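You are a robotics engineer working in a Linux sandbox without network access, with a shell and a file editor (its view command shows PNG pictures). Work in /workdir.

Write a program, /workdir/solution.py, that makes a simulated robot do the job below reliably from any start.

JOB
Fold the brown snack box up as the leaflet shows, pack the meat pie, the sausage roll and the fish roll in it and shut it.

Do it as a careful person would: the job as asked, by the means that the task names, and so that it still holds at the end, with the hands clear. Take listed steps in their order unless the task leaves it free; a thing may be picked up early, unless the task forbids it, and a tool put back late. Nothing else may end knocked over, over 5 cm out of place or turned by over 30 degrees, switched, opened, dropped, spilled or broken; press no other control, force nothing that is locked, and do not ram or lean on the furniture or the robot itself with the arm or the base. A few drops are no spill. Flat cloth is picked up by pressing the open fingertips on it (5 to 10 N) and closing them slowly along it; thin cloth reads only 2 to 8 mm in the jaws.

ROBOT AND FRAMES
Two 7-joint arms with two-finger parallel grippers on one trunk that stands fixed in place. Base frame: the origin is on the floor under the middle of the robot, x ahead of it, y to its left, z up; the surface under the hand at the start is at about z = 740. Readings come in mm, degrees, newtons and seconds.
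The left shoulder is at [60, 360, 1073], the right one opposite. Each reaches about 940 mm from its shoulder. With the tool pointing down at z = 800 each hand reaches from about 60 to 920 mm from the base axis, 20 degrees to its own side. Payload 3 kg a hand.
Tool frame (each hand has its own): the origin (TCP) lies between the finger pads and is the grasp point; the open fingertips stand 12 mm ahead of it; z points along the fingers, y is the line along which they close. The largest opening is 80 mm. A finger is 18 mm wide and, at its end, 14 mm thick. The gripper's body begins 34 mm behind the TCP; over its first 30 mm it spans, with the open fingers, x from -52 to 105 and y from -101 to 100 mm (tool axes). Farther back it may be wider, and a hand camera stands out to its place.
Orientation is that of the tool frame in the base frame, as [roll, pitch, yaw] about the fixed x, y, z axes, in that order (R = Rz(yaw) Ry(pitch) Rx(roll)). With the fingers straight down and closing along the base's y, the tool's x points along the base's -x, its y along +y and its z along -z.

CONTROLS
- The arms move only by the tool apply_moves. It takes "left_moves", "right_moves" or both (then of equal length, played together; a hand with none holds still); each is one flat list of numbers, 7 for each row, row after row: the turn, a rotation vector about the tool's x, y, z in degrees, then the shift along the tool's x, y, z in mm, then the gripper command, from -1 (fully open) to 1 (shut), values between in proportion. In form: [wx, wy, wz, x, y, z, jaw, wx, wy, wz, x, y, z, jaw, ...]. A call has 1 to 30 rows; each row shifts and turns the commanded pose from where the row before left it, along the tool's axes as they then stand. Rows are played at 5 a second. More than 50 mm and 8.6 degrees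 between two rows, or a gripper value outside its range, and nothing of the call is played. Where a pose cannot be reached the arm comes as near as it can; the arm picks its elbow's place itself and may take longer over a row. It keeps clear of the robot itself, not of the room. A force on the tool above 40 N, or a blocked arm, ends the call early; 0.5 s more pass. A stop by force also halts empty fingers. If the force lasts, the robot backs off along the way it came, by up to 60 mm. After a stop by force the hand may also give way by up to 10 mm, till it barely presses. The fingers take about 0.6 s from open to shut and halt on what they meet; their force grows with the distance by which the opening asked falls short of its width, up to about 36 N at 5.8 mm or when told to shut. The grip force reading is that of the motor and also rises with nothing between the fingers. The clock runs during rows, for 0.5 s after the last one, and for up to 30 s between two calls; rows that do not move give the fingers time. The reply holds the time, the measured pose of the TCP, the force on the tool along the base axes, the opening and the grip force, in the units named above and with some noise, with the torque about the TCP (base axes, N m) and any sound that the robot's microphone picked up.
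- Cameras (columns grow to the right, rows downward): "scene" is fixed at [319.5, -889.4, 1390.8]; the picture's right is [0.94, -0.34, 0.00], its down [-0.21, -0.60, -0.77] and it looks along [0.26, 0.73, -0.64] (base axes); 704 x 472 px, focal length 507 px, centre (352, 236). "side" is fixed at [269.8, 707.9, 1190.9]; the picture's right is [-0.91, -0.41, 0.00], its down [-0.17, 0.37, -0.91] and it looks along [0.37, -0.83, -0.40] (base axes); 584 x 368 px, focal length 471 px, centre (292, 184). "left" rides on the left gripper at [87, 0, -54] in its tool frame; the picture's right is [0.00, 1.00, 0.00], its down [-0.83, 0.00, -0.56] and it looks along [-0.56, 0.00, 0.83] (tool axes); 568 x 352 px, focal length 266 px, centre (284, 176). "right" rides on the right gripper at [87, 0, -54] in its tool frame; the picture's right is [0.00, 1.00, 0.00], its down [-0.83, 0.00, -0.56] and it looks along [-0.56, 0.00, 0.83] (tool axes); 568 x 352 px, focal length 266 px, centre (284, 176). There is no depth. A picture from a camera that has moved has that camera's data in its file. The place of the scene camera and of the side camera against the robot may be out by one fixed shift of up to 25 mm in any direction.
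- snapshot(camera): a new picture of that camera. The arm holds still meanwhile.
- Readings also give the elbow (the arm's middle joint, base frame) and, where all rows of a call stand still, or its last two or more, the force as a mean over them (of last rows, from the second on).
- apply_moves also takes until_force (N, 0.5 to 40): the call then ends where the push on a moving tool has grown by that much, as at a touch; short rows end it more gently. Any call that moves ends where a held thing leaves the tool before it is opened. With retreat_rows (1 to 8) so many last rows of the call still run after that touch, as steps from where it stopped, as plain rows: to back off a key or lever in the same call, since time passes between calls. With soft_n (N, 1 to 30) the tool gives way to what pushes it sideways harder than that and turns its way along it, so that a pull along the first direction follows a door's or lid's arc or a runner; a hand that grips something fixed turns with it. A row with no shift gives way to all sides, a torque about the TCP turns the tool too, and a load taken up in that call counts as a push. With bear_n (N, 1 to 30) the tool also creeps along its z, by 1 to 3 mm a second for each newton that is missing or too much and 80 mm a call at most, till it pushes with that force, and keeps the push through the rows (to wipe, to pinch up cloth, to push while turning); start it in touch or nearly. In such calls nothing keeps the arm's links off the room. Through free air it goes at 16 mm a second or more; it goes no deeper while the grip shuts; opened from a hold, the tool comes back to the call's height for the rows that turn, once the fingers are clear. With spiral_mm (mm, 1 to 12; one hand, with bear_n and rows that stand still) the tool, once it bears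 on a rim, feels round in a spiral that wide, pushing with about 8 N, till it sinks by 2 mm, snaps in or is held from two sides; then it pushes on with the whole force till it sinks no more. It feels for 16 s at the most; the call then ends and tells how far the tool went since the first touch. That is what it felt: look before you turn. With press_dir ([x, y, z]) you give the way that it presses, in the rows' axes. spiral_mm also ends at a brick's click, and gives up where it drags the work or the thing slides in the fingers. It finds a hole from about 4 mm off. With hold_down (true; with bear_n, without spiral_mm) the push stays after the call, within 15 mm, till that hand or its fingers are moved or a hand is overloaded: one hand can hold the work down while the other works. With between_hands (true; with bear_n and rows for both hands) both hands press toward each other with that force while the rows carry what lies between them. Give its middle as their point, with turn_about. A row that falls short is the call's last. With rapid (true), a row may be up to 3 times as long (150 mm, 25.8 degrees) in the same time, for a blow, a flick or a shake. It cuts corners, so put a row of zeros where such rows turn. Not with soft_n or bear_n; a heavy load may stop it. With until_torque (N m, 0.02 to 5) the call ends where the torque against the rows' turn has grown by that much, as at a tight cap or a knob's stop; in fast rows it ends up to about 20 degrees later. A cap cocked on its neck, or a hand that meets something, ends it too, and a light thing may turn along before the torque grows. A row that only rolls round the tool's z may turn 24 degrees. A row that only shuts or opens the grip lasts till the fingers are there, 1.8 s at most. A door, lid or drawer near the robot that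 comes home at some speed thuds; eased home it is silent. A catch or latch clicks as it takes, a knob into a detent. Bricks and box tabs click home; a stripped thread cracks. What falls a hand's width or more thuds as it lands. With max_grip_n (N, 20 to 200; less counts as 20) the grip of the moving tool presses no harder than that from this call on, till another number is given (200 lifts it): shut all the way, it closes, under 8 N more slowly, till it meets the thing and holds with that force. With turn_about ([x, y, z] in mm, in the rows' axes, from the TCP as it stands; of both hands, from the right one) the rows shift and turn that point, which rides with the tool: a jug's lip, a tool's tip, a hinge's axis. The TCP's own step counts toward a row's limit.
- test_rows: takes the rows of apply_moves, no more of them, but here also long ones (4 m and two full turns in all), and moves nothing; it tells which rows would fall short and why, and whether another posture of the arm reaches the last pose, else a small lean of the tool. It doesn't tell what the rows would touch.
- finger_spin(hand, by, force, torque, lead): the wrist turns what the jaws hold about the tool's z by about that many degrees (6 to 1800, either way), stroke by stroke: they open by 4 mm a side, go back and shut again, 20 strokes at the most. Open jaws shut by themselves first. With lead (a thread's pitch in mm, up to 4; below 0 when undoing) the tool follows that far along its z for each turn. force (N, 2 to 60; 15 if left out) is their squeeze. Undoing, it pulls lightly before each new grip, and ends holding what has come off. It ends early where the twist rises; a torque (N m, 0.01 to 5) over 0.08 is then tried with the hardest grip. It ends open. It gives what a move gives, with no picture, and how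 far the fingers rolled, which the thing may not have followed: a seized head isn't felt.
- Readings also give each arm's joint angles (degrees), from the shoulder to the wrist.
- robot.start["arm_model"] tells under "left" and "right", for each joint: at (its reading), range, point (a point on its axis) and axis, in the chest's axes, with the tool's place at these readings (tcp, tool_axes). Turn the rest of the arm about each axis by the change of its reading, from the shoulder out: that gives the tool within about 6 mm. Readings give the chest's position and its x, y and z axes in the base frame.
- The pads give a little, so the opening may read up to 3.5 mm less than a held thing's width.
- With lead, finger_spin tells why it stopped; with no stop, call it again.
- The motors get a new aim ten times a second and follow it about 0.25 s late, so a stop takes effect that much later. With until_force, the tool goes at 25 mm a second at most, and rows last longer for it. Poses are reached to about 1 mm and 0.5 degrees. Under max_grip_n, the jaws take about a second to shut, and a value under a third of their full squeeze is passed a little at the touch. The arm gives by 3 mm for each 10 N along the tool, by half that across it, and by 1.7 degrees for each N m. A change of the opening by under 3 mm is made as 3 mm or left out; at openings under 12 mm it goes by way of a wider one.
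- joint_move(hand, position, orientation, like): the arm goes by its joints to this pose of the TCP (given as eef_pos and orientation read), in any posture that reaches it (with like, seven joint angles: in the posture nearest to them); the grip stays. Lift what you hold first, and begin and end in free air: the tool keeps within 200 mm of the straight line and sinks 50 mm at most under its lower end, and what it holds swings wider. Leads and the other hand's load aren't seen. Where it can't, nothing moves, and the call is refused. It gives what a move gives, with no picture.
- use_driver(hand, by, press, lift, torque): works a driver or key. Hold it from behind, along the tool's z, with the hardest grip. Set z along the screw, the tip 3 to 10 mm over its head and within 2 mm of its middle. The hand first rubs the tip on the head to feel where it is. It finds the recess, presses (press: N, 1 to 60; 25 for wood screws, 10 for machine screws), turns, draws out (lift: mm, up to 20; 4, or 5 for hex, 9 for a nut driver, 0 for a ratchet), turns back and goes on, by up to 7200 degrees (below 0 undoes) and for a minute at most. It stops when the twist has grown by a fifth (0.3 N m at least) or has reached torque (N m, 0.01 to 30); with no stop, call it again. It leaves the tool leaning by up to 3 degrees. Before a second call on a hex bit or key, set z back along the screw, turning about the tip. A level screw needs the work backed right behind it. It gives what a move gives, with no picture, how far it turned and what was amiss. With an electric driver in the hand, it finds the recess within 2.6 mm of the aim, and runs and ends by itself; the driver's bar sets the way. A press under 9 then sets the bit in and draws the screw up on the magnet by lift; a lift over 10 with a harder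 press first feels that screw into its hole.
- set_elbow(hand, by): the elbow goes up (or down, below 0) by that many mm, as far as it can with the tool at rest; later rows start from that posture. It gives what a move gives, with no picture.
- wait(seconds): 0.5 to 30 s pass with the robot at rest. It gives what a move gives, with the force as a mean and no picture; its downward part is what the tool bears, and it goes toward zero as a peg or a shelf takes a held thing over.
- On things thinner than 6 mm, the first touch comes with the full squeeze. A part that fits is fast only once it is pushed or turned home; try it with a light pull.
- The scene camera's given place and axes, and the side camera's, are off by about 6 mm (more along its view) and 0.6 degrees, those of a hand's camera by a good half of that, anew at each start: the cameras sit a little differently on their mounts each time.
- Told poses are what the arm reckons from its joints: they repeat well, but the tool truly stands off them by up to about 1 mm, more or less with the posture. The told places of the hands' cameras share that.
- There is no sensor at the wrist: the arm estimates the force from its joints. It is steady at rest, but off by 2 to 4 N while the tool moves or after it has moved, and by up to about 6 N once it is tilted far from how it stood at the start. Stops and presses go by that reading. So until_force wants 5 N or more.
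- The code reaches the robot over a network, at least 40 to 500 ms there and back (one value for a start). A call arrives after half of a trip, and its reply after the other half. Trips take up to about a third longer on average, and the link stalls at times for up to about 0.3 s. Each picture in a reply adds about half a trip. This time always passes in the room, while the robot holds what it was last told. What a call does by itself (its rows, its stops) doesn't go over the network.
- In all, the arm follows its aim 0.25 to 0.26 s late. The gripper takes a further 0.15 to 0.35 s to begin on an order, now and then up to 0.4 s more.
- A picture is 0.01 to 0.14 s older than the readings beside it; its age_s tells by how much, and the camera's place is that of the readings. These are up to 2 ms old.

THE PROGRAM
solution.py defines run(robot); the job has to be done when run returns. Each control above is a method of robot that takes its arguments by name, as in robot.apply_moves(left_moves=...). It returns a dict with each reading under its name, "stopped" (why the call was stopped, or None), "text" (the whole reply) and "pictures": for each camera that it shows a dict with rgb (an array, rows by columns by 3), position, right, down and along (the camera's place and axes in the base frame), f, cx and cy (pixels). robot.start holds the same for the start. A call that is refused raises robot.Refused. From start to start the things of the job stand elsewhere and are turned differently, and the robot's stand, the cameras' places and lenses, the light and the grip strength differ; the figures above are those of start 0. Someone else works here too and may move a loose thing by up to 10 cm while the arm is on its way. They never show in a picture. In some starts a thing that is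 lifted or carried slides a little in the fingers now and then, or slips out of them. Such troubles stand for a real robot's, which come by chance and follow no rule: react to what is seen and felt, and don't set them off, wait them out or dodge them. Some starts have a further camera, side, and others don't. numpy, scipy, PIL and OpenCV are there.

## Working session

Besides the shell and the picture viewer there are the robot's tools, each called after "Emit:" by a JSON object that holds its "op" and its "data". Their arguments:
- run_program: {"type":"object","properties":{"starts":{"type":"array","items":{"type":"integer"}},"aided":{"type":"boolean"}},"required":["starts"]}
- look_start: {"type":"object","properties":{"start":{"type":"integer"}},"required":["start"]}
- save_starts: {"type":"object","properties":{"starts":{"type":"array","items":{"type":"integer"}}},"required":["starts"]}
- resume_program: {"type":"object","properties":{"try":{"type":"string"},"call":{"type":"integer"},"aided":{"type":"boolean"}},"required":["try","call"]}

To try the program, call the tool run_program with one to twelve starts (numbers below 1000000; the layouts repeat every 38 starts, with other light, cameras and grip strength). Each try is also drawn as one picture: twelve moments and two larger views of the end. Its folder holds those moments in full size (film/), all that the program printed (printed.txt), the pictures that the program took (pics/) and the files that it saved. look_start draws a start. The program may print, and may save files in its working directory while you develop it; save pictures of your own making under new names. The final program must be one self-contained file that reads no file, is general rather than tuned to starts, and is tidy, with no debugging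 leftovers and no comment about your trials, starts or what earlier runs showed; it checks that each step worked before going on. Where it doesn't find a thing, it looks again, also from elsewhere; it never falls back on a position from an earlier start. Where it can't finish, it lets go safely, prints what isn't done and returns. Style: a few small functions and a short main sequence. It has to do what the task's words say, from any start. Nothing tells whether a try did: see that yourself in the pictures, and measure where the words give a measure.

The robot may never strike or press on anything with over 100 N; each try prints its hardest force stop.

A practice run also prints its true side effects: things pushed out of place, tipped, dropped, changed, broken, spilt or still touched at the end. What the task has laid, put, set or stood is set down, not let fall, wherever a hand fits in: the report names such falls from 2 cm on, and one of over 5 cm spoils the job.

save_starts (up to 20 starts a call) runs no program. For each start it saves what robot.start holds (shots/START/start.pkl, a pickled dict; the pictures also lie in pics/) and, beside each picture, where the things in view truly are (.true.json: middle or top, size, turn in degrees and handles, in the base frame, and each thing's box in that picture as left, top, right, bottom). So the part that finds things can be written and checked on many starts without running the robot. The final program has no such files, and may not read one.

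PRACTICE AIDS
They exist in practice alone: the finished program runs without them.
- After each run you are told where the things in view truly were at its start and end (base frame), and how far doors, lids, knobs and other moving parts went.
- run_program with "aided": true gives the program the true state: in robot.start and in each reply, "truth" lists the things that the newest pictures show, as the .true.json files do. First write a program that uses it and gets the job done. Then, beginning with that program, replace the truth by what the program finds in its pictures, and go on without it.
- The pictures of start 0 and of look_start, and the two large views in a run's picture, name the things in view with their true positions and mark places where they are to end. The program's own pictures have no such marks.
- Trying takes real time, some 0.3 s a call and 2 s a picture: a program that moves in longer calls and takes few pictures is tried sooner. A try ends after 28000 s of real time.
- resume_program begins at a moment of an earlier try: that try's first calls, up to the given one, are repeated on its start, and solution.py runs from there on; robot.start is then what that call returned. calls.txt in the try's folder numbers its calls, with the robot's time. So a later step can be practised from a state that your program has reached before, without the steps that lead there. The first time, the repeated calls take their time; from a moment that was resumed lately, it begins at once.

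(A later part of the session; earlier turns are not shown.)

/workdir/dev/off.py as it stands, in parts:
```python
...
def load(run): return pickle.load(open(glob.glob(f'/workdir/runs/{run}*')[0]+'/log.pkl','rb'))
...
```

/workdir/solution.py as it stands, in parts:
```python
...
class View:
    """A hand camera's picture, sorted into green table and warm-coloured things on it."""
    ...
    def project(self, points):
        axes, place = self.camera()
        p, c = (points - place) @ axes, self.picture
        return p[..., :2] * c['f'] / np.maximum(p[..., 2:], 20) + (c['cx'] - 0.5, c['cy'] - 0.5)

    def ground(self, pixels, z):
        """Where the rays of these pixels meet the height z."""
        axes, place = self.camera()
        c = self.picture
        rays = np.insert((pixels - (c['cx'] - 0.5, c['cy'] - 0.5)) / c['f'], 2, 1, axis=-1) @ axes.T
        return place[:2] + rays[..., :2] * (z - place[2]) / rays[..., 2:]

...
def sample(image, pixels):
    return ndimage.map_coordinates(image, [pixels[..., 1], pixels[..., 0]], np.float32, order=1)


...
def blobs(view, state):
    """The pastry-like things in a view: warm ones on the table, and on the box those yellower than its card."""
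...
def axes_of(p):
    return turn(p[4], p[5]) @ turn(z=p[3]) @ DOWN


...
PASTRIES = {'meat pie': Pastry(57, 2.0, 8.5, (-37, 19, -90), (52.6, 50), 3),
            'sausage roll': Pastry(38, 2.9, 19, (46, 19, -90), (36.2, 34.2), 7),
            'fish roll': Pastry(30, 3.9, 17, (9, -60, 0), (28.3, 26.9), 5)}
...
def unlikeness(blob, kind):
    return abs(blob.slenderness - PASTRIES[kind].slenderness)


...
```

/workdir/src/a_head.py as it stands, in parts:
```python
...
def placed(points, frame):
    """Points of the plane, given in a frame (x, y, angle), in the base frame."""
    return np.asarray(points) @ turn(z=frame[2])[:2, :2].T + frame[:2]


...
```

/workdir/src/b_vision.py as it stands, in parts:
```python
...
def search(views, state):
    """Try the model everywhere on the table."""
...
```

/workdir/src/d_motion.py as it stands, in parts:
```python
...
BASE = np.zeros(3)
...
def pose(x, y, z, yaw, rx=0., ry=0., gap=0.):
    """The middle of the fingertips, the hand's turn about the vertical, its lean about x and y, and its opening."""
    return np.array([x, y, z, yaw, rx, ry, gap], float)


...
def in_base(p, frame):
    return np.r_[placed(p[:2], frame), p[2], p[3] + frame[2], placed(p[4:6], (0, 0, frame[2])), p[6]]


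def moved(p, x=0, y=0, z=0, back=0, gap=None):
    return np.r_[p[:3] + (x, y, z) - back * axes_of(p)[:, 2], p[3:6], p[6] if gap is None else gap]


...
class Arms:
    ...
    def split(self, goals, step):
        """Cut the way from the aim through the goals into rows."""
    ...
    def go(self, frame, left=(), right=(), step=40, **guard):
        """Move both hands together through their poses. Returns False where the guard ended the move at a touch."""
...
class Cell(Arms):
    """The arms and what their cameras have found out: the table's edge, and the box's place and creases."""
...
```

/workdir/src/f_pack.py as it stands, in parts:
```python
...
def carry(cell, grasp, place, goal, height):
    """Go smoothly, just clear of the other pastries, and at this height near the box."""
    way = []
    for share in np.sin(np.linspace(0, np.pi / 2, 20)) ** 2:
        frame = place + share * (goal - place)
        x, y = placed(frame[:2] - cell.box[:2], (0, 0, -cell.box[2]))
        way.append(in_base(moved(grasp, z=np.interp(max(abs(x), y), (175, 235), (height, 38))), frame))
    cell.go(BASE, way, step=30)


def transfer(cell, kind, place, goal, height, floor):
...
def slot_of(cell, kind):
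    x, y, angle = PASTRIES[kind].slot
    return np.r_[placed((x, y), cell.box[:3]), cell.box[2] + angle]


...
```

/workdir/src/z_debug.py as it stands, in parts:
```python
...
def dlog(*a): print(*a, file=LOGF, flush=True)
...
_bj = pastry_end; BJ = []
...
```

View /workdir/runs/118_start15/film.png

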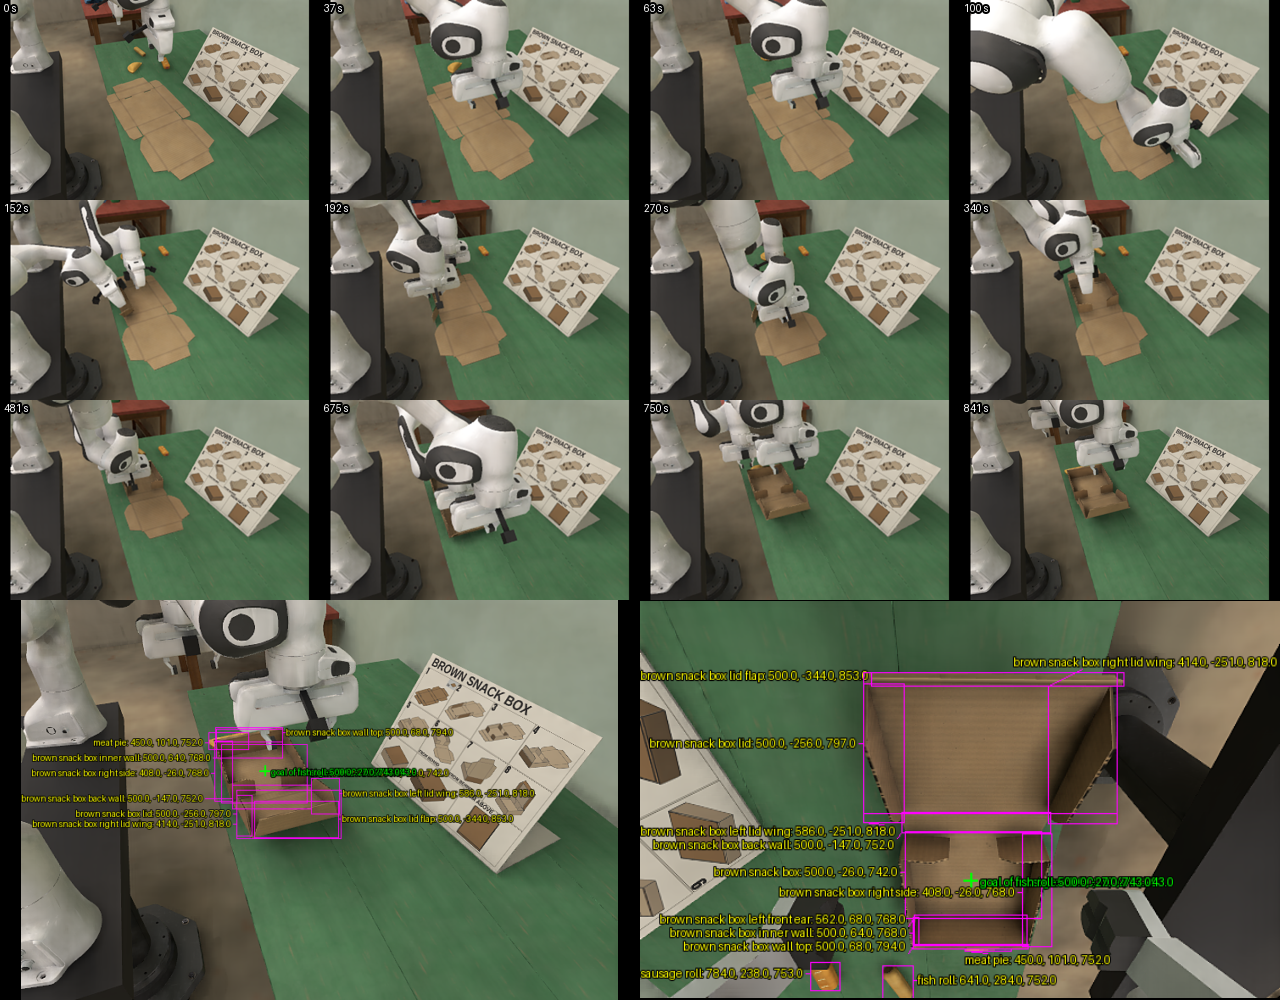

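```bash
cd /workdir; python - <<'EOF'
import pickle,numpy as np
L,S=pickle.load(open('/workdir/runs/118_start15/log.pkl','rb'))
l=[l for l in L if abs(l['clock']-715.8)<0.1][0]
open('/workdir/dev/x13.py','w').write(f'''
def run(robot):
    cell = Cell(robot); cell.box = np.array({l['box'].tolist()}); cell.aim = np.array({l['aim'].tolist()}); cell.edge = {float(S[-2][3])}
    cell.mounts = {{h: np.array(m) for h, m in {({h:m.tolist() for h,m in S[-2][4].items()})}.items()}}
    place = np.r_[cell.aim[0, :2], cell.aim[0, 3]]; grasp = pose(0, 0, 2.5, 0, gap=cell.aim[0, 6]); goal = slot_of(cell, 'meat pie')
    def show(tag):
        TRUTH.clear(); e = _bj(cell); t = TRUTH.get('meat pie'); r = cell.reading
        dlog(tag, r['clock'], cell.aim[0], r['left_opening'], r['left_finger_force'], round(e, 1), t and (t['centre'], t['tilt'], t['foot_top_z']))
    show('start')
    exec(open('/workdir/dev/x13_body.py').read()) if False else None
BODY
''')
EOF
python - <<'EOF'
s=open('/workdir/dev/x13.py').read()
s=s.replace("    exec(open('/workdir/dev/x13_body.py').read()) if False else None\n","")
open('/workdir/dev/x13h.py','w').write(s.replace('BODY\n',''))
body='''    way = []
    for share in np.sin(np.linspace(0, np.pi / 2, 20)) ** 2:
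        frame = place + share * (goal - place)
        x, y = placed(frame[:2] - cell.box[:2], (0, 0, -cell.box[2]))
        way.append(in_base(moved(grasp, z=np.interp(max(abs(x), y), (175, 235), (72, 38))), frame))
    for k in range(0, 20, 2):
        cell.go(BASE, way[k:k+2], step=30); show(k)
'''
open('/workdir/dev/x13.py','w').write(s.replace('BODY\n',body))
EOF
python mk.py extra=dev/x13.py
```

```text
1271 lines
```

Emit:
{"op": "resume_program", "data": {"try": "118_start15", "call": 308, "aided": true}}

```text
start 15: the program ran to its end; ended at 729 s after 21 calls; force stops 0; side effects: none; picture: runs/119_start15/film.png
truly, at the start (base frame, mm): brown snack box middle [532.0, -201.0, 741.0], turned -170.0 degrees; meat pie middle [559.0, 133.0, 753.0], turned 47.0 degrees; brown snack box inside top [533.0, -203.0, 743.0], turned -170.0 degrees; sausage roll middle [740.0, 98.0, 753.0], turned 81.0 degrees; fish roll middle [641.0, 284.0, 752.0], turned 104.0 degrees; brown snack box back wall middle [553.0, -323.0, 741.0], turned to -0.0 degrees (shut 90.0, open 0.0); brown snack box left side middle [649.0, -181.0, 741.0], turned to 0.0 degrees (shut 90.0, open 0.0); brown snack box left back ear middle [669.0, -302.0, 741.0], turned to 0.0 degrees (shut 90.0, open 0.0); brown snack box right side middle [416.0, -221.0, 741.0], turned to 0.0 degrees (shut 90.0, open 0.0); brown snack box right back ear middle [437.0, -342.0, 741.0], turned to 0.0 degrees (shut 90.0, open 0.0); brown snack box front wall middle [512.0, -79.0, 741.0], turned to -0.0 degrees (shut 90.0, open 0.0); brown snack box inner wall middle [502.0, -21.0, 741.0], turned to -0.0 degrees (shut 90.0, open 0.0); brown snack box lid middle [573.0, -439.0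, 741.0], turned to 0.0 degrees (shut 90.0, open 0.0); brown snack box left front ear middle [628.0, -60.0, 741.0], turned to -0.0 degrees (shut 90.0, open 0.0); brown snack box wall top middle [507.0, -50.0, 741.0], turned to -0.0 degrees (shut 90.0, open 0.0); brown snack box left lid wing middle [680.0, -424.0, 741.0], turned to 0.0 degrees (shut 90.0, open 0.0)
truly, at the end (base frame, mm): brown snack box middle [494.0, -47.0, 741.0], turned -178.0 degrees; meat pie middle [460.0, 120.0, 753.0], turned 40.0 degrees; brown snack box inside top [494.0, -49.0, 743.0], turned -178.0 degrees; sausage roll middle [784.0, 238.0, 753.0], turned 90.0 degrees; fish roll middle [641.0, 284.0, 752.0], turned 104.0 degrees; brown snack box wall top middle [492.0, 46.0, 795.0], turned to 83.9 degrees (shut 90.0, open 0.0); brown snack box inner wall middle [492.0, 43.0, 769.0], turned to 95.3 degrees (shut 90.0, open 0.0); brown snack box right front ear middle [430.0, 45.0, 768.0], turned to 89.6 degrees (shut 90.0, open 0.0); brown snack box front wall middle [492.0, 50.0, 768.0], turned to 89.5 degrees (shut 90.0, open 0.0); brown snack box right side middle [403.0, -50.0, 768.0], turned to 90.0 degrees (shut 90.0, open 0.0); brown snack box left front ear middle [554.0, 48.0, 768.0], turned to 89.6 degrees (shut 90.0, open 0.0); brown snack box left side middle [586.0, -45.0, 768.0], turned to 89.8 degrees (shut 90.0, open 0.0); brown snack box right back ear middle [435.0, -139.0, 768.0], turned to 96.1 degrees (shut 90.0, open 0.0); brown snack box lid flap middle [503.0, -367.0, 849.0], turned to 60.2 degrees (shut 90.0, open 0.0); brown snack box left back ear middle [559.0, -135.0, 768.0], turned to 96.5 degrees (shut 90.0, open 0.0); brown snack box back wall middle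 [498.0, -168.0, 752.0], turned to 22.6 degrees (shut 90.0, open 0.0)
truly, parts that move: brown snack box back wall turns from 90 (shut) to 0 (open) degrees: -0 at the start, -3.9 to 22.6 on the way, 22.6 at the end; brown snack box left side turns from 90 (shut) to 0 (open) degrees: 0 at the start, 0 to 155.1 on the way, 89.8 at the end; brown snack box left back ear turns from 90 (shut) to 0 (open) degrees: 0 at the start, -54.2 to 169.7 on the way, 96.5 at the end; brown snack box right side turns from 90 (shut) to 0 (open) degrees: 0 at the start, 0 to 156 on the way, 90 at the end; brown snack box right back ear turns from 90 (shut) to 0 (open) degrees: 0 at the start, -62.1 to 168.4 on the way, 96.1 at the end; brown snack box front wall turns from 90 (shut) to 0 (open) degrees: -0 at the start, -1.6 to 90.6 on the way, 89.5 at the end; brown snack box inner wall turns from 90 (shut) to 0 (open) degrees: -0 at the start, -8 to 108.9 on the way, 95.3 at the end; brown snack box lid turns from 90 (shut) to 0 (open) degrees: 0 at the start, -1.9 to 12.3 on the way, -1.5 at the end
```

```bash
cd /workdir; cat runs/119*/log.txt | cut -c1-250; cat src/b_vision.py; sed -n 1,75p src/e_steps.py
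```

```text
start 715.8 [543.9 265.2  20.5 -90.6   0.    0.   52.2] 52.2 0.5 77.2 ([544.0, 263.0, 770.0], 0, [757.0, 783.0])
0 717.1 [543.3 263.4  40.5 -90.6   0.    0.   52.2] 52.2 1.3 90.6 ([543.0, 264.0, 786.0], 37, [739.0, 832.0])
2 718.4 [538.9 249.1  40.5 -90.5   0.    0.   52.2] 52.2 0.9 90.5 ([539.0, 249.0, 786.0], 38, [739.0, 833.0])
4 719.7 [530.5 222.   40.5 -90.4   0.    0.   52.2] 52.2 1.2 90.6 ([531.0, 222.0, 786.0], 37, [739.0, 832.0])
6 721.0 [519.1 185.2  57.  -90.3   0.    0.   52.2] 52.2 0.7 74.8 ([519.0, 186.0, 797.0], 64, [739.0, 855.0])
8 722.4 [505.9 142.5  74.5 -90.1   0.    0.   52.2] 52.1 1.3 62.8 ([506.0, 143.0, 811.0], 77, [752.0, 870.0])
10 723.7 [492.3  98.7  74.5 -89.9   0.    0.   52.2] 52.1 1.0 63.3 ([492.0, 99.0, 811.0], 77, [751.0, 870.0])
12 724.9 [479.8  58.4  74.5 -89.8   0.    0.   52.2] 52.1 1.4 85.2 ([479.0, 61.0, 811.0], 59, [755.0, 867.0])
14 726.2 [469.8  26.   74.5 -89.7   0.    0.   52.2] 51.8 0.1 106.9 ([460.0, 120.0, 753.0], 0, [740.0, 766.0])
16 727.5 [463.3   5.   74.5 -89.6   0.    0.   52.2] 51.8 0.0 145.0 ([460.0, 120.0, 753.0], 0, [740.0, 766.0])
18 728.8 [461.1  -2.2  74.5 -89.6   0.    0.   52.2] 51.8 0.1 158.8 ([460.0, 120.0, 753.0], 0, [740.0, 766.0])


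# ---------------------------------------------------------------- seeing

class View:
    """A hand camera's picture, sorted into green table and warm-coloured things on it."""

    def __init__(self, hand, picture, mount):
        self.hand, self.picture, self.mount = hand, picture, mount
        self.rgb = picture['rgb'].astype(np.float32)
        smooth = cv2.GaussianBlur(self.rgb, (0, 0), 1)
        red, green, blue = np.moveaxis(smooth / (smooth.sum(2, keepdims=True) + 12), 2, 0)
        self.green = ndimage.binary_opening((green - red > 0.05) & (green - blue > 0.05), iterations=2)
        self.warm = (red - green > 0.03) & (red - blue > 0.11)
        self.table = np.zeros(self.green.shape, np.uint8)
        if self.green.any():
            cv2.fillConvexPoly(self.table, cv2.convexHull(cv2.findNonZero(self.green.astype(np.uint8))), 1)
        self.votes = (self.warm * self.table - 1. * self.green).astype(np.float32)

    def camera(self):
        axes = np.array([self.picture[k] for k in ('right', 'down', 'along')], float).T
        return axes @ turn(*self.mount[3:]), self.picture['position'] - TABLE + axes @ self.mount[:3]

    def project(self, points):
        axes, place = self.camera()
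        p, c = (points - place) @ axes, self.picture
        return p[..., :2] * c['f'] / np.maximum(p[..., 2:], 20) + (c['cx'] - 0.5, c['cy'] - 0.5)

    def ground(self, pixels, z):
        """Where the rays of these pixels meet the height z."""
        axes, place = self.camera()
        c = self.picture
        rays = np.insert((pixels - (c['cx'] - 0.5, c['cy'] - 0.5)) / c['f'], 2, 1, axis=-1) @ axes.T
        return place[:2] + rays[..., :2] * (z - place[2]) / rays[..., 2:]

    def cover(self, outlines):
        mask = np.zeros(self.green.shape, np.uint8)
        for outline in outlines:
            cv2.fillPoly(mask, [np.round(16 * self.project(outline)).astype(np.int32)], 1, shift=4)
        return mask


def sample(image, pixels):
    return ndimage.map_coordinates(image, [pixels[..., 1], pixels[..., 0]], np.float32, order=1)


def panel_frames(state):
    """Each panel's axes and origin, for a state made of the box's x, y, angle and the angles of its creases."""
    frames = {'floor': (turn(z=state[2]), np.array([state[0], state[1], HALF]))}
    for name, angle in zip(CREASES, state[3:]):
        parent, (x, y, way), _ = PANELS[name]
        axes, origin = frames[parent]
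        fold = turn(*unit(way - 90) * angle)
        frames[name] = axes @ fold, origin + axes @ ((x, y, 0) - fold @ (x, y, 0))
    return frames


def outlines(state):
    return [PANELS[name][2] @ axes[:, :2].T + origin for name, (axes, origin) in panel_frames(state).items()]


def rim():
    """Points along all panels' edges: the panel's number, the point, the way along the edge and the way out."""
    rows = []
    for k, (_, _, outline) in enumerate(PANELS.values()):
        outline = np.array(outline, float)
        sense = np.sign(cv2.contourArea(outline.astype(np.float32), True))
        for a, b in zip(outline, np.roll(outline, -1, 0)):
            length = np.linalg.norm(b - a)
            dx, dy = (b - a) / length
            rows += [(k, *(a + s * np.array([dx, dy])), dx, dy, sense * dy, -sense * dx)
                     for s in np.arange(4, length - 3, 7)]
    rows = np.array(rows)
    return rows[:, 0].astype(int), rows[:, 1:3], rows[:, 3:5], rows[:, 5:]


RIM = rim()


def rim_points(state):
    """The rim in the base frame: points, ways along, ways out and the panels' normals."""
    axes, origins = (np.array(part)[RIM[0]] for part in zip(*panel_frames(state).values()))
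    points, along, out = (np.einsum('nij,nj->ni', axes[:, :, :2], part) for part in RIM[1:])
    return points + origins, along, out, axes[:, :, 2]


def match_edges(view, state, reach):
    """Find the card's border with the table near each rim point that the model shows against the table."""
    points, along, out, normals = rim_points(state)
    pixels = view.project(points)
    across = (view.project(points + along) - pixels)[:, ::-1] * (1, -1)
    across /= np.linalg.norm(across, axis=1, keepdims=True) + 1e-9
    across *= np.sign(((view.project(points + out) - pixels) * across).sum(1, keepdims=True))
    faces = HALF * normals * np.sign(((view.project(points + normals) - pixels) * across).sum(1, keepdims=True))
    pixels = view.project(points + faces)
    free = sample(view.cover(outlines(state)), pixels + 3 * across) < 0.1
    steps = np.arange(-reach - 3, reach + 3.1, 0.5)
    line = pixels[:, None] + steps[:, None] * across[:, None]
    tint = sample(view.rgb[..., 1] - view.rgb[..., 0], line)
    fits = (sample(view.warm, line[:, :-12]) > 0.9) & (sample(view.green, line[:, 12:]) > 0.9)
    fits &= (tint[:, 5:-7] < 0) & (tint[:, 7:-5] > 0)
    cost = np.where(fits, np.abs(steps[6:-6]), np.inf)
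    found = np.flatnonzero(free & np.isfinite(cost.min(1)))
    first = cost[found].argmin(1)
    window = tint[found[:, None], first[:, None] + np.arange(13)]
    inside, outside = window[:, :2].mean(1, keepdims=True), window[:, -2:].mean(1, keepdims=True)
    shift = steps[first] - 0.25 + 0.5 * ((outside - window) / (outside - inside + 1e-6)).clip(0, 1).sum(1)
    return found, faces[found], across[found], pixels[found] + shift[:, None] * across[found]


def fit_edges(views, state, slack, calibrate=False):
    """Refine the state (and the cameras' mounts) on the card's borders. Returns it and how many points agree."""
    mounts = list({view.hand: view.mount for view in views}.values()) if calibrate else []
    prior = np.concatenate([state, *mounts])
    slack = np.concatenate([slack] + [(5, 5, 10, 0.6, 0.6, 0.6)] * len(mounts))

    def misses(values):
        for k, mount in enumerate(mounts):
            mount[:] = values[len(state) + 6 * k:][:6]
        points = rim_points(values[:len(state)])[0]
        return np.concatenate([((view.project(points[found] + faces) - seen) * across).sum(1)
                               for view, (found, faces, across, seen) in zip(views, matches)])

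    values = prior.copy()
    for reach in (14, 10, 6, 4, 3, 3):
        matches = [match_edges(view, values[:len(state)], reach) for view in views]
        miss = misses(values)
        slopes = np.array([misses(values + 0.05 * step) - miss for step in np.eye(len(values))]).T / 0.05
        change = np.zeros(len(values))
        for _ in range(4):
            weighted = slopes.T / (1 + ((miss + slopes @ change) * 4 / reach) ** 2)
            change = np.linalg.solve(weighted @ slopes + np.diag(slack ** -2.),
                                     (prior - values) / slack ** 2 - weighted @ miss)
        values += change
        miss = misses(values)
    return values[:len(state)], int((np.abs(miss) < 1).sum())


def overlap(views, state):
    shapes = outlines(state)
    return sum(float((view.votes * view.cover(shapes)).sum()) for view in views)


def settle(views, state):
    """Shift and turn the model till it covers the most card and the least table."""
    best = overlap(views, state)
    for size in (24, 12, 6, 3):
        steps = np.eye(3, len(state)) * [[size], [size], [size / 4]]
        while True:
            score, trial = max(((overlap(views, state + step), state + step) for step in (*steps, *-steps)),
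                               key=lambda pair: pair[0])
            if score <= best:
                break
            best, state = score, trial
    return state


def search(views, state):
    """Try the model everywhere on the table."""
    grid = np.mgrid[400:860:20, -400:200:20].reshape(2, -1).T
    results = []
    for angle in range(-60, 61, 6):
        points, _, out, _ = rim_points(np.r_[0, 0, angle, state[3:]])
        inner = (points - 14 * out)[::6] + np.insert(grid, 2, 0, axis=1)[:, None]
        scores = sum(sample(view.votes, view.project(inner)).sum(1) for view in views)
        results.append((scores.max(), *grid[scores.argmax()], angle))
    trials = [settle(views, np.r_[pose, state[3:]]) for _, *pose in sorted(results)[-3:]]
    return max(trials, key=lambda trial: overlap(views, trial))


def survey(cell):
    """Find the flat card and the table's edge, and learn from the card how the cameras sit on the hands."""
    views = cell.views_from(*OVERVIEW)
    state = search(views, cell.box)
    x, y = min(state[0], 570), state[1]
    for left, right in ((0, -90), (-180, 0), (-90, 90)):
        views += cell.views_from(pose(x, y + 110, 220, left, gap=80), pose(x, y - 250, 220, right, gap=80))
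    slack = np.r_[50, 50, 20, np.full(len(CREASES), 0.05)]
    for calibrate in (False, True, True):
        state, support = fit_edges(views, state, slack, calibrate)
    if support < 500:
        raise Failed('the flat card is not to be seen')
    cell.box = state
    cell.edge = min(np.percentile(view.ground(np.argwhere(view.green)[:, ::-1], 0)[:, 0], 0.1) for view in views[-2:])


# ---------------------------------------------------------------- moving the box about

def is_at(cell, goal, slack):
    return (np.abs(cell.box[:3] - goal) < slack).all()


CORNERS = np.array([(98, 171.5), (90.5, -349.5)])  # a finger in the flat card's inner corners, front and back


def corner_finger(hand, corner, side, frames):
    """A finger in the near (-1) or far (1) corner, leaning as much as the arm needs to get there."""
    yaw = {'left': -180, 'right': 180}[hand] * (side > 0)
    for lean in (15, 25, 35):
        finger = level(pose(*corner * (side, 1), 0, yaw, ry=-lean * side), 1.6)
        if all(stretch(hand, in_base(finger, frame)) < 785 for frame in frames):
            return finger, True
    return finger, False


def plan_push(start, goal):
    """Push each end of the card from the side it needs. A front end too far for the left hand is fetched first."""
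    need = (placed(CORNERS * (0, 1), goal) - placed(CORNERS * (0, 1), start))[:, 0]
    sides = np.where(need + 0.3 * need[::-1] > 0, -1, 1)  # a push at one end swings the other end back
    left, reached = corner_finger('left', CORNERS[0], sides[0], (start, goal))
    if reached:
        return {'left': left, 'right': corner_finger('right', CORNERS[1], sides[1], (start, goal))[0]}, goal
    return {'right': corner_finger('right', CORNERS[0], 1, [start])[0]}, np.r_[placed((-50, 0), start), start[2] + 16]


def push_card(cell, goal):
    start = cell.box[:3]
    fingers, goal = plan_push(start, goal)
    if 'left' not in fingers:
        cell.go(BASE, [OVERVIEW[0]])
    spots = {hand: moved(p, *np.sign(p[:2]) * (7, 4)) for hand, p in fingers.items()}
    cell.move(**{hand: [moved(p, z=110), moved(p, z=35), moved(p, z=12)] for hand, p in spots.items()})
    if cell.move(**{hand: [moved(p, z=5), moved(p, z=2), p] for hand, p in spots.items()}, until_force=12):
        ways = {hand: [in_base(p, frame) for frame in np.linspace(start, goal, 12)] for hand, p in fingers.items()}
        if cell.go(BASE, **ways, step=9, until_force=15):
            cell.go(goal, **{hand: [moved(p, z=2), moved(p, z=20)] for hand, p in spots.items()})


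def bring_to_edge(cell):
    """Lay the flat card along the table's edge, with its near side wall hanging over."""
    goal = np.array([cell.edge + 108, -115, 0])
    for _ in range(5):
        push_card(cell, goal)
        cell.look()
        if is_at(cell, goal - (20, 0, 0), (37, 30, 6)):
            return
    raise Failed('the card does not lie along the edge')


WALL_GRIP = pose(-91.5, 50, 32, -90, rx=-12)


def expect_card(cell, hand):
```

```bash
cd /workdir; python - <<'EOF'
import glob,re,numpy as np
for d in sorted(glob.glob('runs/11[1678]_*')):
    E={}
    for l in open(d+'/log.txt'):
        m=re.search(r'sight z=(\d+) (\w+) \w+ \[(.*?)\] off.*err \[(.*?)\]',l)
        if m and int(m.group(1))<60:
            E.setdefault(m.group(2),[]).append(np.array(m.group(4).split(),float))
    print(d[5:].ljust(12),*(f"{k[:4]} "+' '.join(f"{e[0]:+.1f},{e[1]:+.1f}" for e in E.get(k,[])[:3]).ljust(30) for k in('meat','sausage','fish')))
EOF
grep -h "edge" runs/118_start15/log.txt runs/118_start12/log.txt runs/118_start18/log.txt| cut -c1-200; grep -h "survey" runs/118*/log.txt | cut -c1-100
```

```text
111_start0   meat -0.6,+1.1 -0.2,+1.5            saus -0.0,+2.0 +0.0,+1.6            fish +0.6,+0.9 +1.5,+1.1           
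111_start11  meat -0.9,+0.9 -0.2,+1.5            saus -0.3,+1.2 -0.8,+1.6            fish +0.9,-0.0 +0.1,+0.2           
111_start23  meat +1.0,+0.3 +0.2,+1.0            saus -0.5,+1.0 +0.0,+1.4            fish +1.4,+0.6 +1.2,+0.6           
111_start36  meat -0.6,+0.6 +96.2,+188.9 -0.6,+0.1 saus +0.0,+1.0 -0.4,+0.4            fish -0.3,-0.5 -0.1,-0.1           
111_start5   meat -2.3,+0.5 -1.6,+0.6            saus -0.9,-1.0 -0.7,-1.5            fish -3.4,+0.3 -1.8,+0.4 -1.8,+1.4 
111_start9   meat -0.5,+1.2 +305.6,-21.8 -0.2,+0.9 saus +0.6,+1.2 +1.0,+0.4            fish +1.8,+0.7 +1.2,+0.3           
116_start0   meat -7.3,+1.1 -0.6,+1.4 -0.6,+1.1  saus -0.6,+1.7 +0.0,+2.1            fish +1.1,+1.0 +1.5,+1.2           
116_start11  meat -1.5,+1.0 -0.9,+1.0            saus -0.5,+1.0 -1.2,+1.1            fish +0.3,-0.1 +0.2,+0.3           
116_start23  meat +0.7,+0.2 +0.7,+0.5            saus -0.8,+1.1 -0.5,+1.2            fish +1.8,+0.6 +1.2,+1.1           
116_start36  meat +0.1,+0.3 +0.7,+0.2            saus +0.5,+0.9 +1.0,+0.4            fish +0.4,-0.5 +0.5,+0.0           
116_start5   meat -2.3,+0.6 -1.4,+0.3            saus -0.1,-1.3 -0.6,-1.0            fish -1.5,+0.6 -1.3,+0.2           
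116_start9   meat -0.3,+1.3 +0.7,+0.6            saus +0.8,+0.9 +0.4,+0.7            fish +2.0,+1.0 +1.3,+0.5           
117_start23  meat +58.3,+84.3                    saus -1.0,+1.1 -0.7,+0.8            fish +1.2,+0.6 +1.2,+0.8           
117_start36  meat                                saus -11.2,-1.5 +0.7,+0.6 +1.1,+0.5 fish +0.0,-0.5 +0.8,+0.6           
117_start9   meat                                saus +0.5,+1.1 +0.8,+1.5            fish +1.3,+1.0 +1.5,+0.6           
118_start12  meat -2.8,+1.9                      saus -2.4,+1.0 -2.4,+1.7            fish -2.5,+1.5 -2.5,+1.3           
118_start13  meat -1.7,+1.1                      saus -0.5,+1.4                      fish +0.8,+1.2                     
118_start14  meat +0.4,-1.4                      saus +0.8,-2.1                      fish +1.1,-1.8                     
118_start15  meat -1.9,-0.1 -2.6,+1.0 -2.8,+0.1  saus -2.3,+1.1                      fish                               
118_start16  meat -2.2,+0.9 -2.8,-0.3            saus -1.7,+1.0 -3.4,+0.2            fish -1.8,+0.7 -2.5,-0.2           
118_start17  meat -0.3,+1.1                      saus -1.9,+0.6                      fish -0.2,+1.1                     
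118_start18  meat +0.2,-1.4 +0.1,-1.6            saus +0.6,-1.1 -0.0,-0.6            fish -1.1,+0.2                     
118_start19  meat -2.0,+1.1 -2.1,+0.2            saus -2.7,+0.4                      fish +0.2,-0.3 -1.7,+1.0           
  edge 379.0744720796483 {'left': array([ 0. ,  0.1,  1.2, -0.1, -0.2, -0.3]), 'right': array([-1.4,  1.4,  5.7, -0.1,  0.2, -0.2])}
[94] lay the card along the edge
  edge 379.9671873340225 {'left': array([-1.1, -6.1, -2.3, -0.5, -0.1, -0.3]), 'right': array([-4.5,  1. ,  5.1,  0.2,  0. ,  0.1])}
[100] lay the card along the edge
  edge 378.3055675008086 {'left': array([ 0.9,  1.6, -8.3,  0.6,  0.3, -0.1]), 'right': array([ 3.6,  0.9, -4. , -0.1,  0.1, -0.3])}
[103] lay the card along the edge
  [30] survey [ 614.1 -153.4    6.1] err [ 1.1 -0.5  0.2] n=1038 q3 23 6
  [26] survey [584.9 -55.1  -9.2] err [ 1.3 -1.2  0.1] n=1152 q3 18 11
  [25] survey [586.1  39.9  12.6] err [ 0.3 -2.7 -0.3] n=1222 q3 20 30
  [27] survey [ 533.  -201.1    9.6] err [ 0.6 -0.1 -0. ] n=1002 q3 24 22
  [25] survey [ 600.4 -291.2   -2.4] err [ 0.6 -0.5 -0. ] n=1077 q3 16 36
  [30] survey [ 583.4 -112.8  -17.1] err [-0.7  0.   0.2] n=877 q3 23 7
  [26] survey [ 545.6 -108.    -0.3] err [-0.6 -0.4  0.1] n=1134 q3 26 19
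  [30] survey [ 621.8 -157.    11.6] err [ 1.1 -2.4 -0.1] n=1070 q3 24 3
```

```bash
cd /workdir; python mk.py final; cat > dev/tip.py <<'EOF'
import pickle,glob,numpy as np,sys,cv2,re
sys.path.insert(0,'/workdir')
import solution as S
ims=[]
for d in ['118_start15','118_start14','118_start12','116_start23']:
    L=pickle.load(open(f'/workdir/runs/{d}/log.pkl','rb'))[0]
    l=[l for l in L if l['hand']=='left' and abs(l['aim'][0,2]-150)<3][0]
    v=S.View('left',l['picture'],l['mount']); p=l['aim'][0]; A=S.axes_of(p)
    pts=np.array([p[:3]+A@(x,y,0) for x in (9,-9) for y in (-54,-40,40,54)])
    im=cv2.resize(l['picture']['rgb'][220:340,120:450],None,fx=3,fy=3,interpolation=cv2.INTER_NEAREST)
    for u in v.project(pts): cv2.circle(im,tuple(np.round((u+0.5-(120,220))*3).astype(int)),3,(255,0,0),-1)
    ims.append(im)
cv2.imwrite('/workdir/dev/t.png',np.vstack(ims)[...,::-1])
EOF
python dev/tip.py
```

```text
1160 lines
```

View /workdir/dev/t.png

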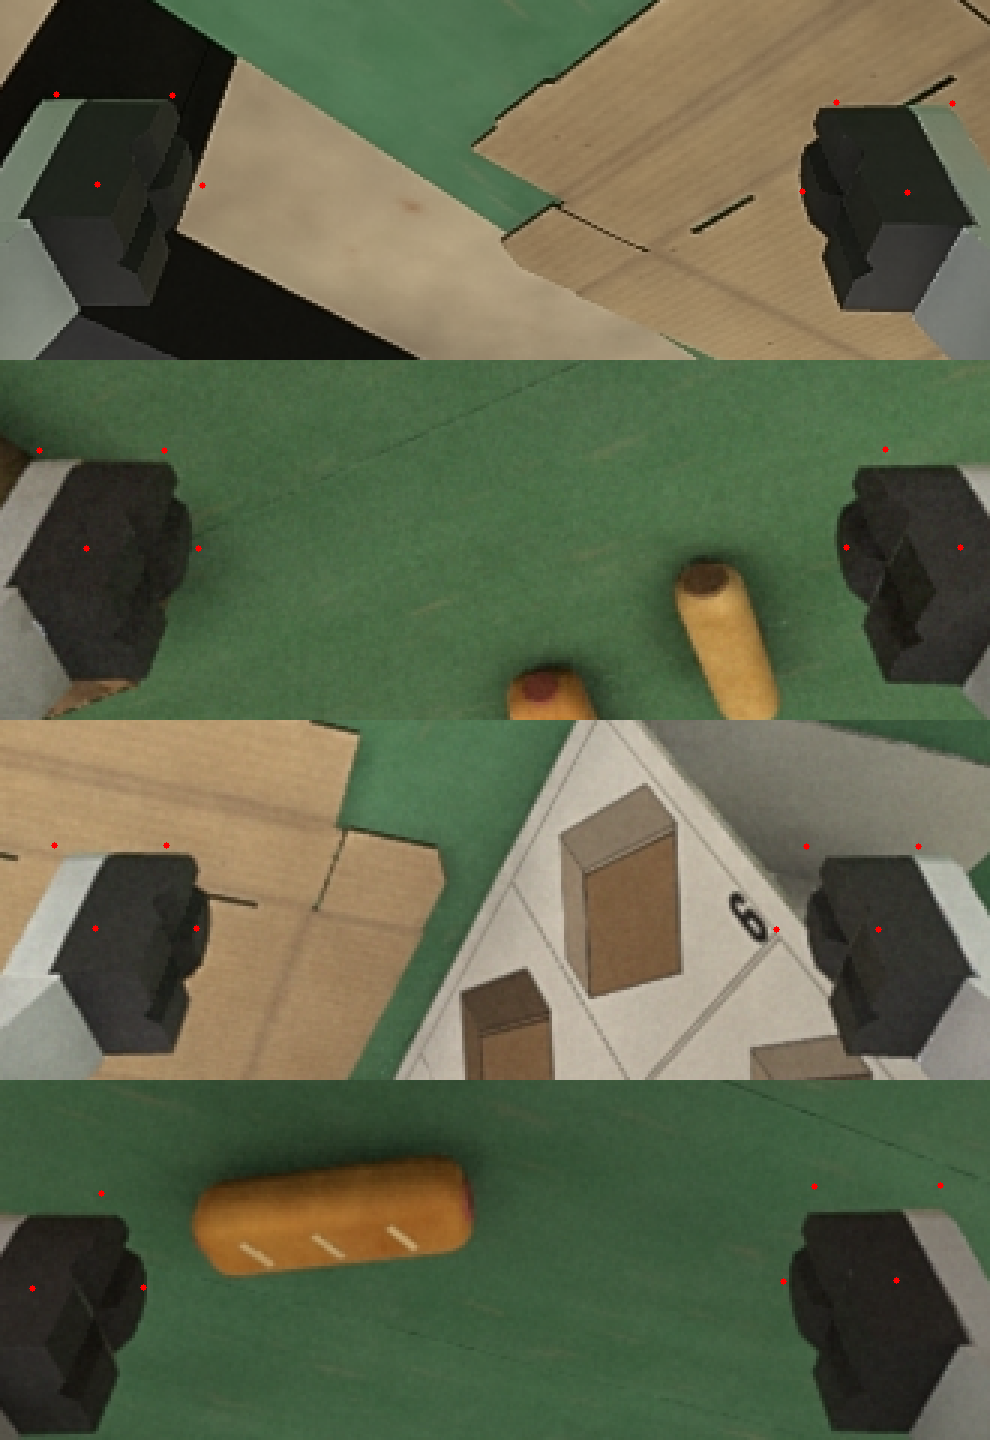

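```bash
cd /workdir; cat > dev/tip.py <<'EOF'
import pickle,glob,numpy as np,sys,cv2,re
sys.path.insert(0,'/workdir')
import solution as S
R=[]
for d in sorted(glob.glob('/workdir/runs/116_*')+glob.glob('/workdir/runs/118_*')):
    L=pickle.load(open(d+'/log.pkl','rb'))[0]; o=[]
    for l in L:
        p=l['aim'][0]
        if l['hand']!='left' or not 41<p[2]<48 or l.get('bj') or p[6]<45 or np.hypot(p[4],p[5])>3: continue
        v=S.View('left',l['picture'],l['mount']); A=S.axes_of(p)
        xs=np.arange(2,13,0.2); ys=np.array([s*(p[6]/2+k) for s in(-1,1) for k in (3,4,5,6,7,8)])
        pts=p[:3]+xs[:,None,None]*A[:,0]+ys[None,:,None]*A[:,1]
        prof=S.sample(v.rgb[...,1],v.project(pts)).mean(1)
        x=xs[np.abs(np.gradient(prof)).argmax()]
        bl=[b for b in S.blobs(v,l['box']) if np.linalg.norm(b.place[:2]-p[:2])<20]
        if not bl: continue
        b=bl[0]; kind=min(S.PASTRIES,key=lambda k:S.unlikeness(b,k))
        if kind not in l['truth']: continue
        mid=v.ground(v.project(np.r_[b.place[:2],12]),S.PASTRIES[kind].rim)
        e=(mid-l['truth'][kind]['centre'][:2])@A[:2,0]
        o.append(f"{kind[0]} {x:.1f}:{e:+.1f}"); R.append((list(S.PASTRIES).index(kind),x,e))
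    print(d[14:].ljust(12),*o)
R=np.array(R)
for k in range(3):
    r=R[R[:,0]==k]; print(k,len(r),'e',r[:,2].mean().round(2),r[:,2].std().round(2),'e-x',(r[:,2]-r[:,1]).mean().round(2),(r[:,2]-r[:,1]).std().round(2),np.polyfit(r[:,1],r[:,2],1).round(2))
EOF
python dev/tip.py
```

```text
116_start0   m 7.6:+0.6 s 7.6:+0.6 f 7.8:-1.1 m 7.4:+0.6 s 6.6:-0.0 f 7.0:-1.5
116_start11  m 8.4:+1.5 s 5.6:+0.5 f 9.0:-0.3 m 6.6:+0.9 s 7.6:+1.2 f 7.2:-0.2
116_start23  m 4.4:-0.7 s 7.0:+0.8 f 6.2:-1.8 m 5.8:-0.7 s 7.2:+0.5 f 6.8:-1.2
116_start36  m 5.6:-0.1 s 5.6:-0.5 f 4.6:-0.4 m 5.6:-0.7 s 5.8:-1.0 f 5.0:-0.5
116_start5   m 7.6:+2.3 s 7.2:+0.1 f 4.8:+1.5 m 7.2:+1.4 s 5.8:+0.6 f 6.6:+1.3
116_start9   m 3.6:+0.3 s 5.8:-0.8 f 5.4:-2.0 m 5.2:-0.7 s 6.2:-0.4 f 5.0:-1.3
118_start12  f 7.2:+2.5 s 9.2:+2.4 m 7.8:+2.8 s 7.6:+2.4 f 8.2:+2.5
118_start13  m 7.6:+1.7 s 5.8:+0.5 f 4.6:-0.8
118_start14  m 6.8:-0.4 s 6.6:-0.8 f 6.4:-1.1
118_start15  m 8.0:+1.9 s 9.8:+2.3 m 10.2:+2.6 m 8.2:+2.8
118_start16  f 9.2:+1.8 m 8.4:+2.2 s 8.2:+1.7 m 11.0:+2.8 s 8.2:+3.4 f 8.0:+2.5
118_start17  m 7.2:+0.3 s 8.8:+1.9 f 7.2:+0.2
118_start18  m 4.6:-0.2 s 6.2:-0.6 m 7.4:-0.1 s 4.4:+0.0 f 6.0:+1.1
118_start19  f 5.0:-0.2 m 7.2:+2.0 m 9.4:+2.1 s 7.6:+2.7 f 5.2:+1.7
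0 25 e 1.01 1.23 e-x -6.14 1.06 [ 0.57 -3.06]
1 23 e 0.76 1.24 e-x -6.21 0.89 [ 0.72 -4.29]
2 22 e 0.12 1.44 e-x -6.36 1.65 [ 0.34 -2.06]
```

```bash
cd /workdir; python - <<'EOF'
h=open('/workdir/dev/x13h.py').read()
body='''    def glide(a, b, n): return [a + s * (b - a) for s in np.sin(np.linspace(0, np.pi / 2, n + 1)[1:]) ** 2]
    cell.go(BASE, glide(cell.aim[0], moved(cell.aim[0], z=20), 6)); show('gentle up')
    cell.go(BASE, [cell.aim[0]]*12); show('dwell')
    cell.go(BASE, glide(cell.aim[0], moved(cell.aim[0], y=-100), 12)); show('gentle along')
    cell.go(BASE, glide(cell.aim[0], moved(cell.aim[0], y=100), 12)); show('gentle back')
    cell.go(BASE, glide(cell.aim[0], moved(cell.aim[0], z=34), 7)); show('gentle up')
    cell.go(BASE, glide(cell.aim[0], moved(cell.aim[0], z=-54), 12)); show('gentle down')
    cell.go(place, [moved(grasp, z=z) for z in (6, 18, 6, 18, 18, 18)]); show('bounce')
'''
open('/workdir/dev/x13.py','w').write(h+body)
EOF
python mk.py extra=dev/x13.py; sed -n 75,135p src/e_steps.py
```

```text
1272 lines
def expect_card(cell, hand):
    opening = cell.reading[hand + '_opening']
    if not 1 < opening < 6:
        raise Failed(f'the fingers stand {opening} mm apart, so they do not hold the card')


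def take_wall(cell, hand, grip, gap=36, **other):
    """Close a hand on a standing wall, while the other one takes its own way."""
    above = moved(grip, back=55, gap=gap)
    cell.move(**{hand: [level(above, 130), above, moved(grip, gap=gap), grip, grip]}, **other)
    expect_card(cell, hand)


def leave_wall(grip, gap=30):
    return [moved(grip, gap=gap)] * 2 + [moved(grip, back=60, gap=gap)]


def shift(cell, x, y, angle=0):
    """Slide the box by its near wall to where the arms can do the next fold."""
    goal = np.array([x, y, angle], float)
    for _ in range(3):
        if is_at(cell, goal, (12, 22, 4)):
            return
        take_wall(cell, 'left', WALL_GRIP)
        frames = np.linspace(cell.box[:3], goal, int(np.abs(goal - cell.box[:3]) @ (1, 1, 5) / 20) + 2)
        cell.go(BASE, [in_base(moved(WALL_GRIP, z=1.5), frame) for frame in frames])
        cell.box[:3] = goal
        cell.move([WALL_GRIP, *leave_wall(WALL_GRIP)])
        cell.look()
    raise Failed('the box does not stay where it is put')


# ---------------------------------------------------------------- folding

def hover(holder):
    return [level(holder, z) for z in (130, 70, 30, 15, 10, 7)]


def press(holder, z=-2.5):
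    """Down onto the card; the arm gives, so that the depth sets the force."""
    return [level(holder, h) for h in (5.6, 4.8, 4, 3.2, *np.linspace(2.4, z, 5))]


def unpress(holder):
    return [level(holder, 2), level(holder, 7)]


def sweep(cell, way, back):
    """Fold a panel too far with the right hand, hold it till the crease takes the bend, and let it come back."""
    cell.move(right=way + [way[-1]] * 18, step=6)
    cell.move(right=back, step=20)


def arc(panel, start, end, step=4):
    poses = [panel.on(angle) for angle in np.linspace(start, end, int(abs(end - start) / step) + 1)]
    return [moved(p, z=max(6.2 - p[2], 0)) if start else p for p in poses]


def sweep_side(cell, side, holder, start):
    way = arc(side, start, 168)
    outside = moved(way[0], *22 * unit(side.way))
```

Emit:
{"op": "resume_program", "data": {"try": "118_start15", "call": 308, "aided": true}}

```text
start 15: the program ran to its end; ended at 736 s after 15 calls; force stops 0; side effects: none; picture: runs/120_start15/film.png
truly, at the start (base frame, mm): brown snack box middle [532.0, -201.0, 741.0], turned -170.0 degrees; meat pie middle [559.0, 133.0, 753.0], turned 47.0 degrees; brown snack box inside top [533.0, -203.0, 743.0], turned -170.0 degrees; sausage roll middle [740.0, 98.0, 753.0], turned 81.0 degrees; fish roll middle [641.0, 284.0, 752.0], turned 104.0 degrees; brown snack box back wall middle [553.0, -323.0, 741.0], turned to -0.0 degrees (shut 90.0, open 0.0); brown snack box left side middle [649.0, -181.0, 741.0], turned to 0.0 degrees (shut 90.0, open 0.0); brown snack box left back ear middle [669.0, -302.0, 741.0], turned to 0.0 degrees (shut 90.0, open 0.0); brown snack box right side middle [416.0, -221.0, 741.0], turned to 0.0 degrees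 (shut 90.0, open 0.0); brown snack box right back ear middle [437.0, -342.0, 741.0], turned to 0.0 degrees (shut 90.0, open 0.0); brown snack box front wall middle [512.0, -79.0, 741.0], turned to -0.0 degrees (shut 90.0, open 0.0); brown snack box inner wall middle [502.0, -21.0, 741.0], turned to -0.0 degrees (shut 90.0, open 0.0); brown snack box lid middle [573.0, -439.0, 741.0], turned to 0.0 degrees (shut 90.0, open 0.0); brown snack box left front ear middle [628.0, -60.0, 741.0], turned to -0.0 degrees (shut 90.0, open 0.0); brown snack box wall top middle [507.0, -50.0, 741.0], turned to -0.0 degrees (shut 90.0, open 0.0); brown snack box left lid wing middle [680.0, -424.0, 741.0], turned to 0.0 degrees (shut 90.0, open 0.0)
truly, at the end (base frame, mm): brown snack box middle [499.0, -23.0, 741.0], turned -180.0 degrees; meat pie middle [543.0, 252.0, 753.0], turned 88.0 degrees; brown snack box inside top [499.0, -25.0, 743.0], turned -180.0 degrees; sausage roll middle [784.0, 238.0, 753.0], turned 90.0 degrees; fish roll middle [641.0, 284.0, 752.0], turned 104.0 degrees; brown snack box lid flap middle [500.0, -344.0, 847.0], turned to 60.2 degrees (shut 90.0, open 0.0); brown snack box wall top middle [498.0, 70.0, 795.0], turned to 83.9 degrees (shut 90.0, open 0.0); brown snack box inner wall middle [498.0, 67.0, 769.0], turned to 95.3 degrees (shut 90.0, open 0.0); brown snack box left lid wing middle [586.0, -250.0, 814.0], turned to 92.8 degrees (shut 90.0, open 0.0); brown snack box lid middle [500.0, -255.0, 793.0], turned to -1.5 degrees (shut 90.0, open 0.0); brown snack box right lid wing middle [414.0, -251.0, 814.0], turned to 92.9 degrees (shut 90.0, open 0.0); brown snack box left side middle [590.0, -23.0, 768.0], turned to 89.8 degrees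 (shut 90.0, open 0.0); brown snack box right side middle [407.0, -23.0, 768.0], turned to 90.0 degrees (shut 90.0, open 0.0); brown snack box left back ear middle [562.0, -113.0, 768.0], turned to 96.5 degrees (shut 90.0, open 0.0); brown snack box back wall middle [499.0, -144.0, 751.0], turned to 21.9 degrees (shut 90.0, open 0.0); brown snack box right back ear middle [437.0, -113.0, 768.0], turned to 96.1 degrees (shut 90.0, open 0.0)
truly, parts that move: brown snack box back wall turns from 90 (shut) to 0 (open) degrees: -0 at the start, -0 to 21.9 on the way, 21.9 at the end; brown snack box left side turns from 90 (shut) to 0 (open) degrees: 0 at the start, 0 to 89.8 on the way, 89.8 at the end; brown snack box left back ear turns from 90 (shut) to 0 (open) degrees: 0 at the start, 0 to 96.5 on the way, 96.5 at the end; brown snack box right side turns from 90 (shut) to 0 (open) degrees: 0 at the start, 0 to 90 on the way, 90 at the end; brown snack box right back ear turns from 90 (shut) to 0 (open) degrees: 0 at the start, 0 to 96.1 on the way, 96.1 at the end; brown snack box front wall turns from 90 (shut) to 0 (open) degrees: -0 at the start, -0 to 89.5 on the way, 89.5 at the end; brown snack box inner wall turns from 90 (shut) to 0 (open) degrees: -0 at the start, -0 to 95.3 on the way, 95.3 at the end; brown snack box lid turns from 90 (shut) to 0 (open) degrees: 0 at the start, -1.5 to 0 on the way, -1.5 at the end
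```

```bash
cd /workdir; cat runs/120*/log.txt | cut -c1-250
```

```text
start 715.8 [543.9 265.2  20.5 -90.6   0.    0.   52.2] 52.2 0.5 77.0 ([544.0, 263.0, 770.0], 0, [757.0, 783.0])
gentle up 717.9 [543.9 265.2  40.5 -90.6   0.    0.   52.2] 52.2 0.9 77.3 ([544.0, 263.0, 790.0], 1, [777.0, 804.0])
dwell 721.2 [543.9 265.2  40.5 -90.6   0.    0.   52.2] 52.2 0.9 77.4 ([544.0, 263.0, 790.0], 1, [776.0, 804.0])
gentle along 724.5 [543.9 165.2  40.5 -90.6   0.    0.   52.2] 52.2 0.8 77.5 ([544.0, 163.0, 790.0], 1, [776.0, 804.0])
gentle back 727.8 [543.9 265.2  40.5 -90.6   0.    0.   52.2] 52.2 0.6 77.8 ([543.0, 263.0, 790.0], 1, [776.0, 805.0])
gentle up 730.0 [543.9 265.2  74.5 -90.6   0.    0.   52.2] 52.2 1.7 62.8 ([544.0, 266.0, 812.0], 76, [753.0, 872.0])
gentle down 733.3 [543.9 265.2  20.5 -90.6   0.    0.   52.2] 51.8 0.1 69.6 ([546.0, 253.0, 753.0], 0, [740.0, 766.0])
bounce 735.4 [543.9 265.2  20.5 -90.6   0.    0.   52.2] 51.8 0.0 74.0 ([543.0, 252.0, 753.0], 0, [740.0, 766.0])
```

```bash
cd /workdir; python - <<'EOF'
import glob,re,numpy as np
E={}
for d in sorted(glob.glob('runs/11[1678]_*')):
    prev=None
    for l in open(d+'/log.txt'):
        m=re.search(r'sight z=(\d+) (\w+) \w+ \[(.*?)\] off.*err \[(.*?)\]',l)
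        if not m: continue
        e=np.array(m.group(4).split(),float)
        if int(m.group(1))<60 and prev is not None and np.abs(e).max()<6 and np.abs(prev).max()<6: E.setdefault(m.group(2),[]).append(np.r_[prev,e])
        prev=e
for k,v in E.items(): v=np.array(v); print(k,len(v),v.mean(0).round(2),v.std(0).round(2),v.min(0),v.max(0))
EOF
```

```text
meat 37 [-0.49  0.57 -0.86  0.58] [1.01 0.79 1.13 0.78] [-2.6 -2.  -2.8 -1.6] [1.4 2.2 1.  1.9]
sausage 41 [-0.67  0.62 -0.44  0.67] [0.97 1.01 1.09 0.98] [-3.1 -1.9 -3.4 -2.1] [1.2 1.7 1.1 2.1]
fish 41 [0.01 0.4  0.11 0.48] [1.15 0.66 1.42 0.64] [-3.1 -1.8 -3.4 -1.8] [1.7 1.5 2.  1.5]
```

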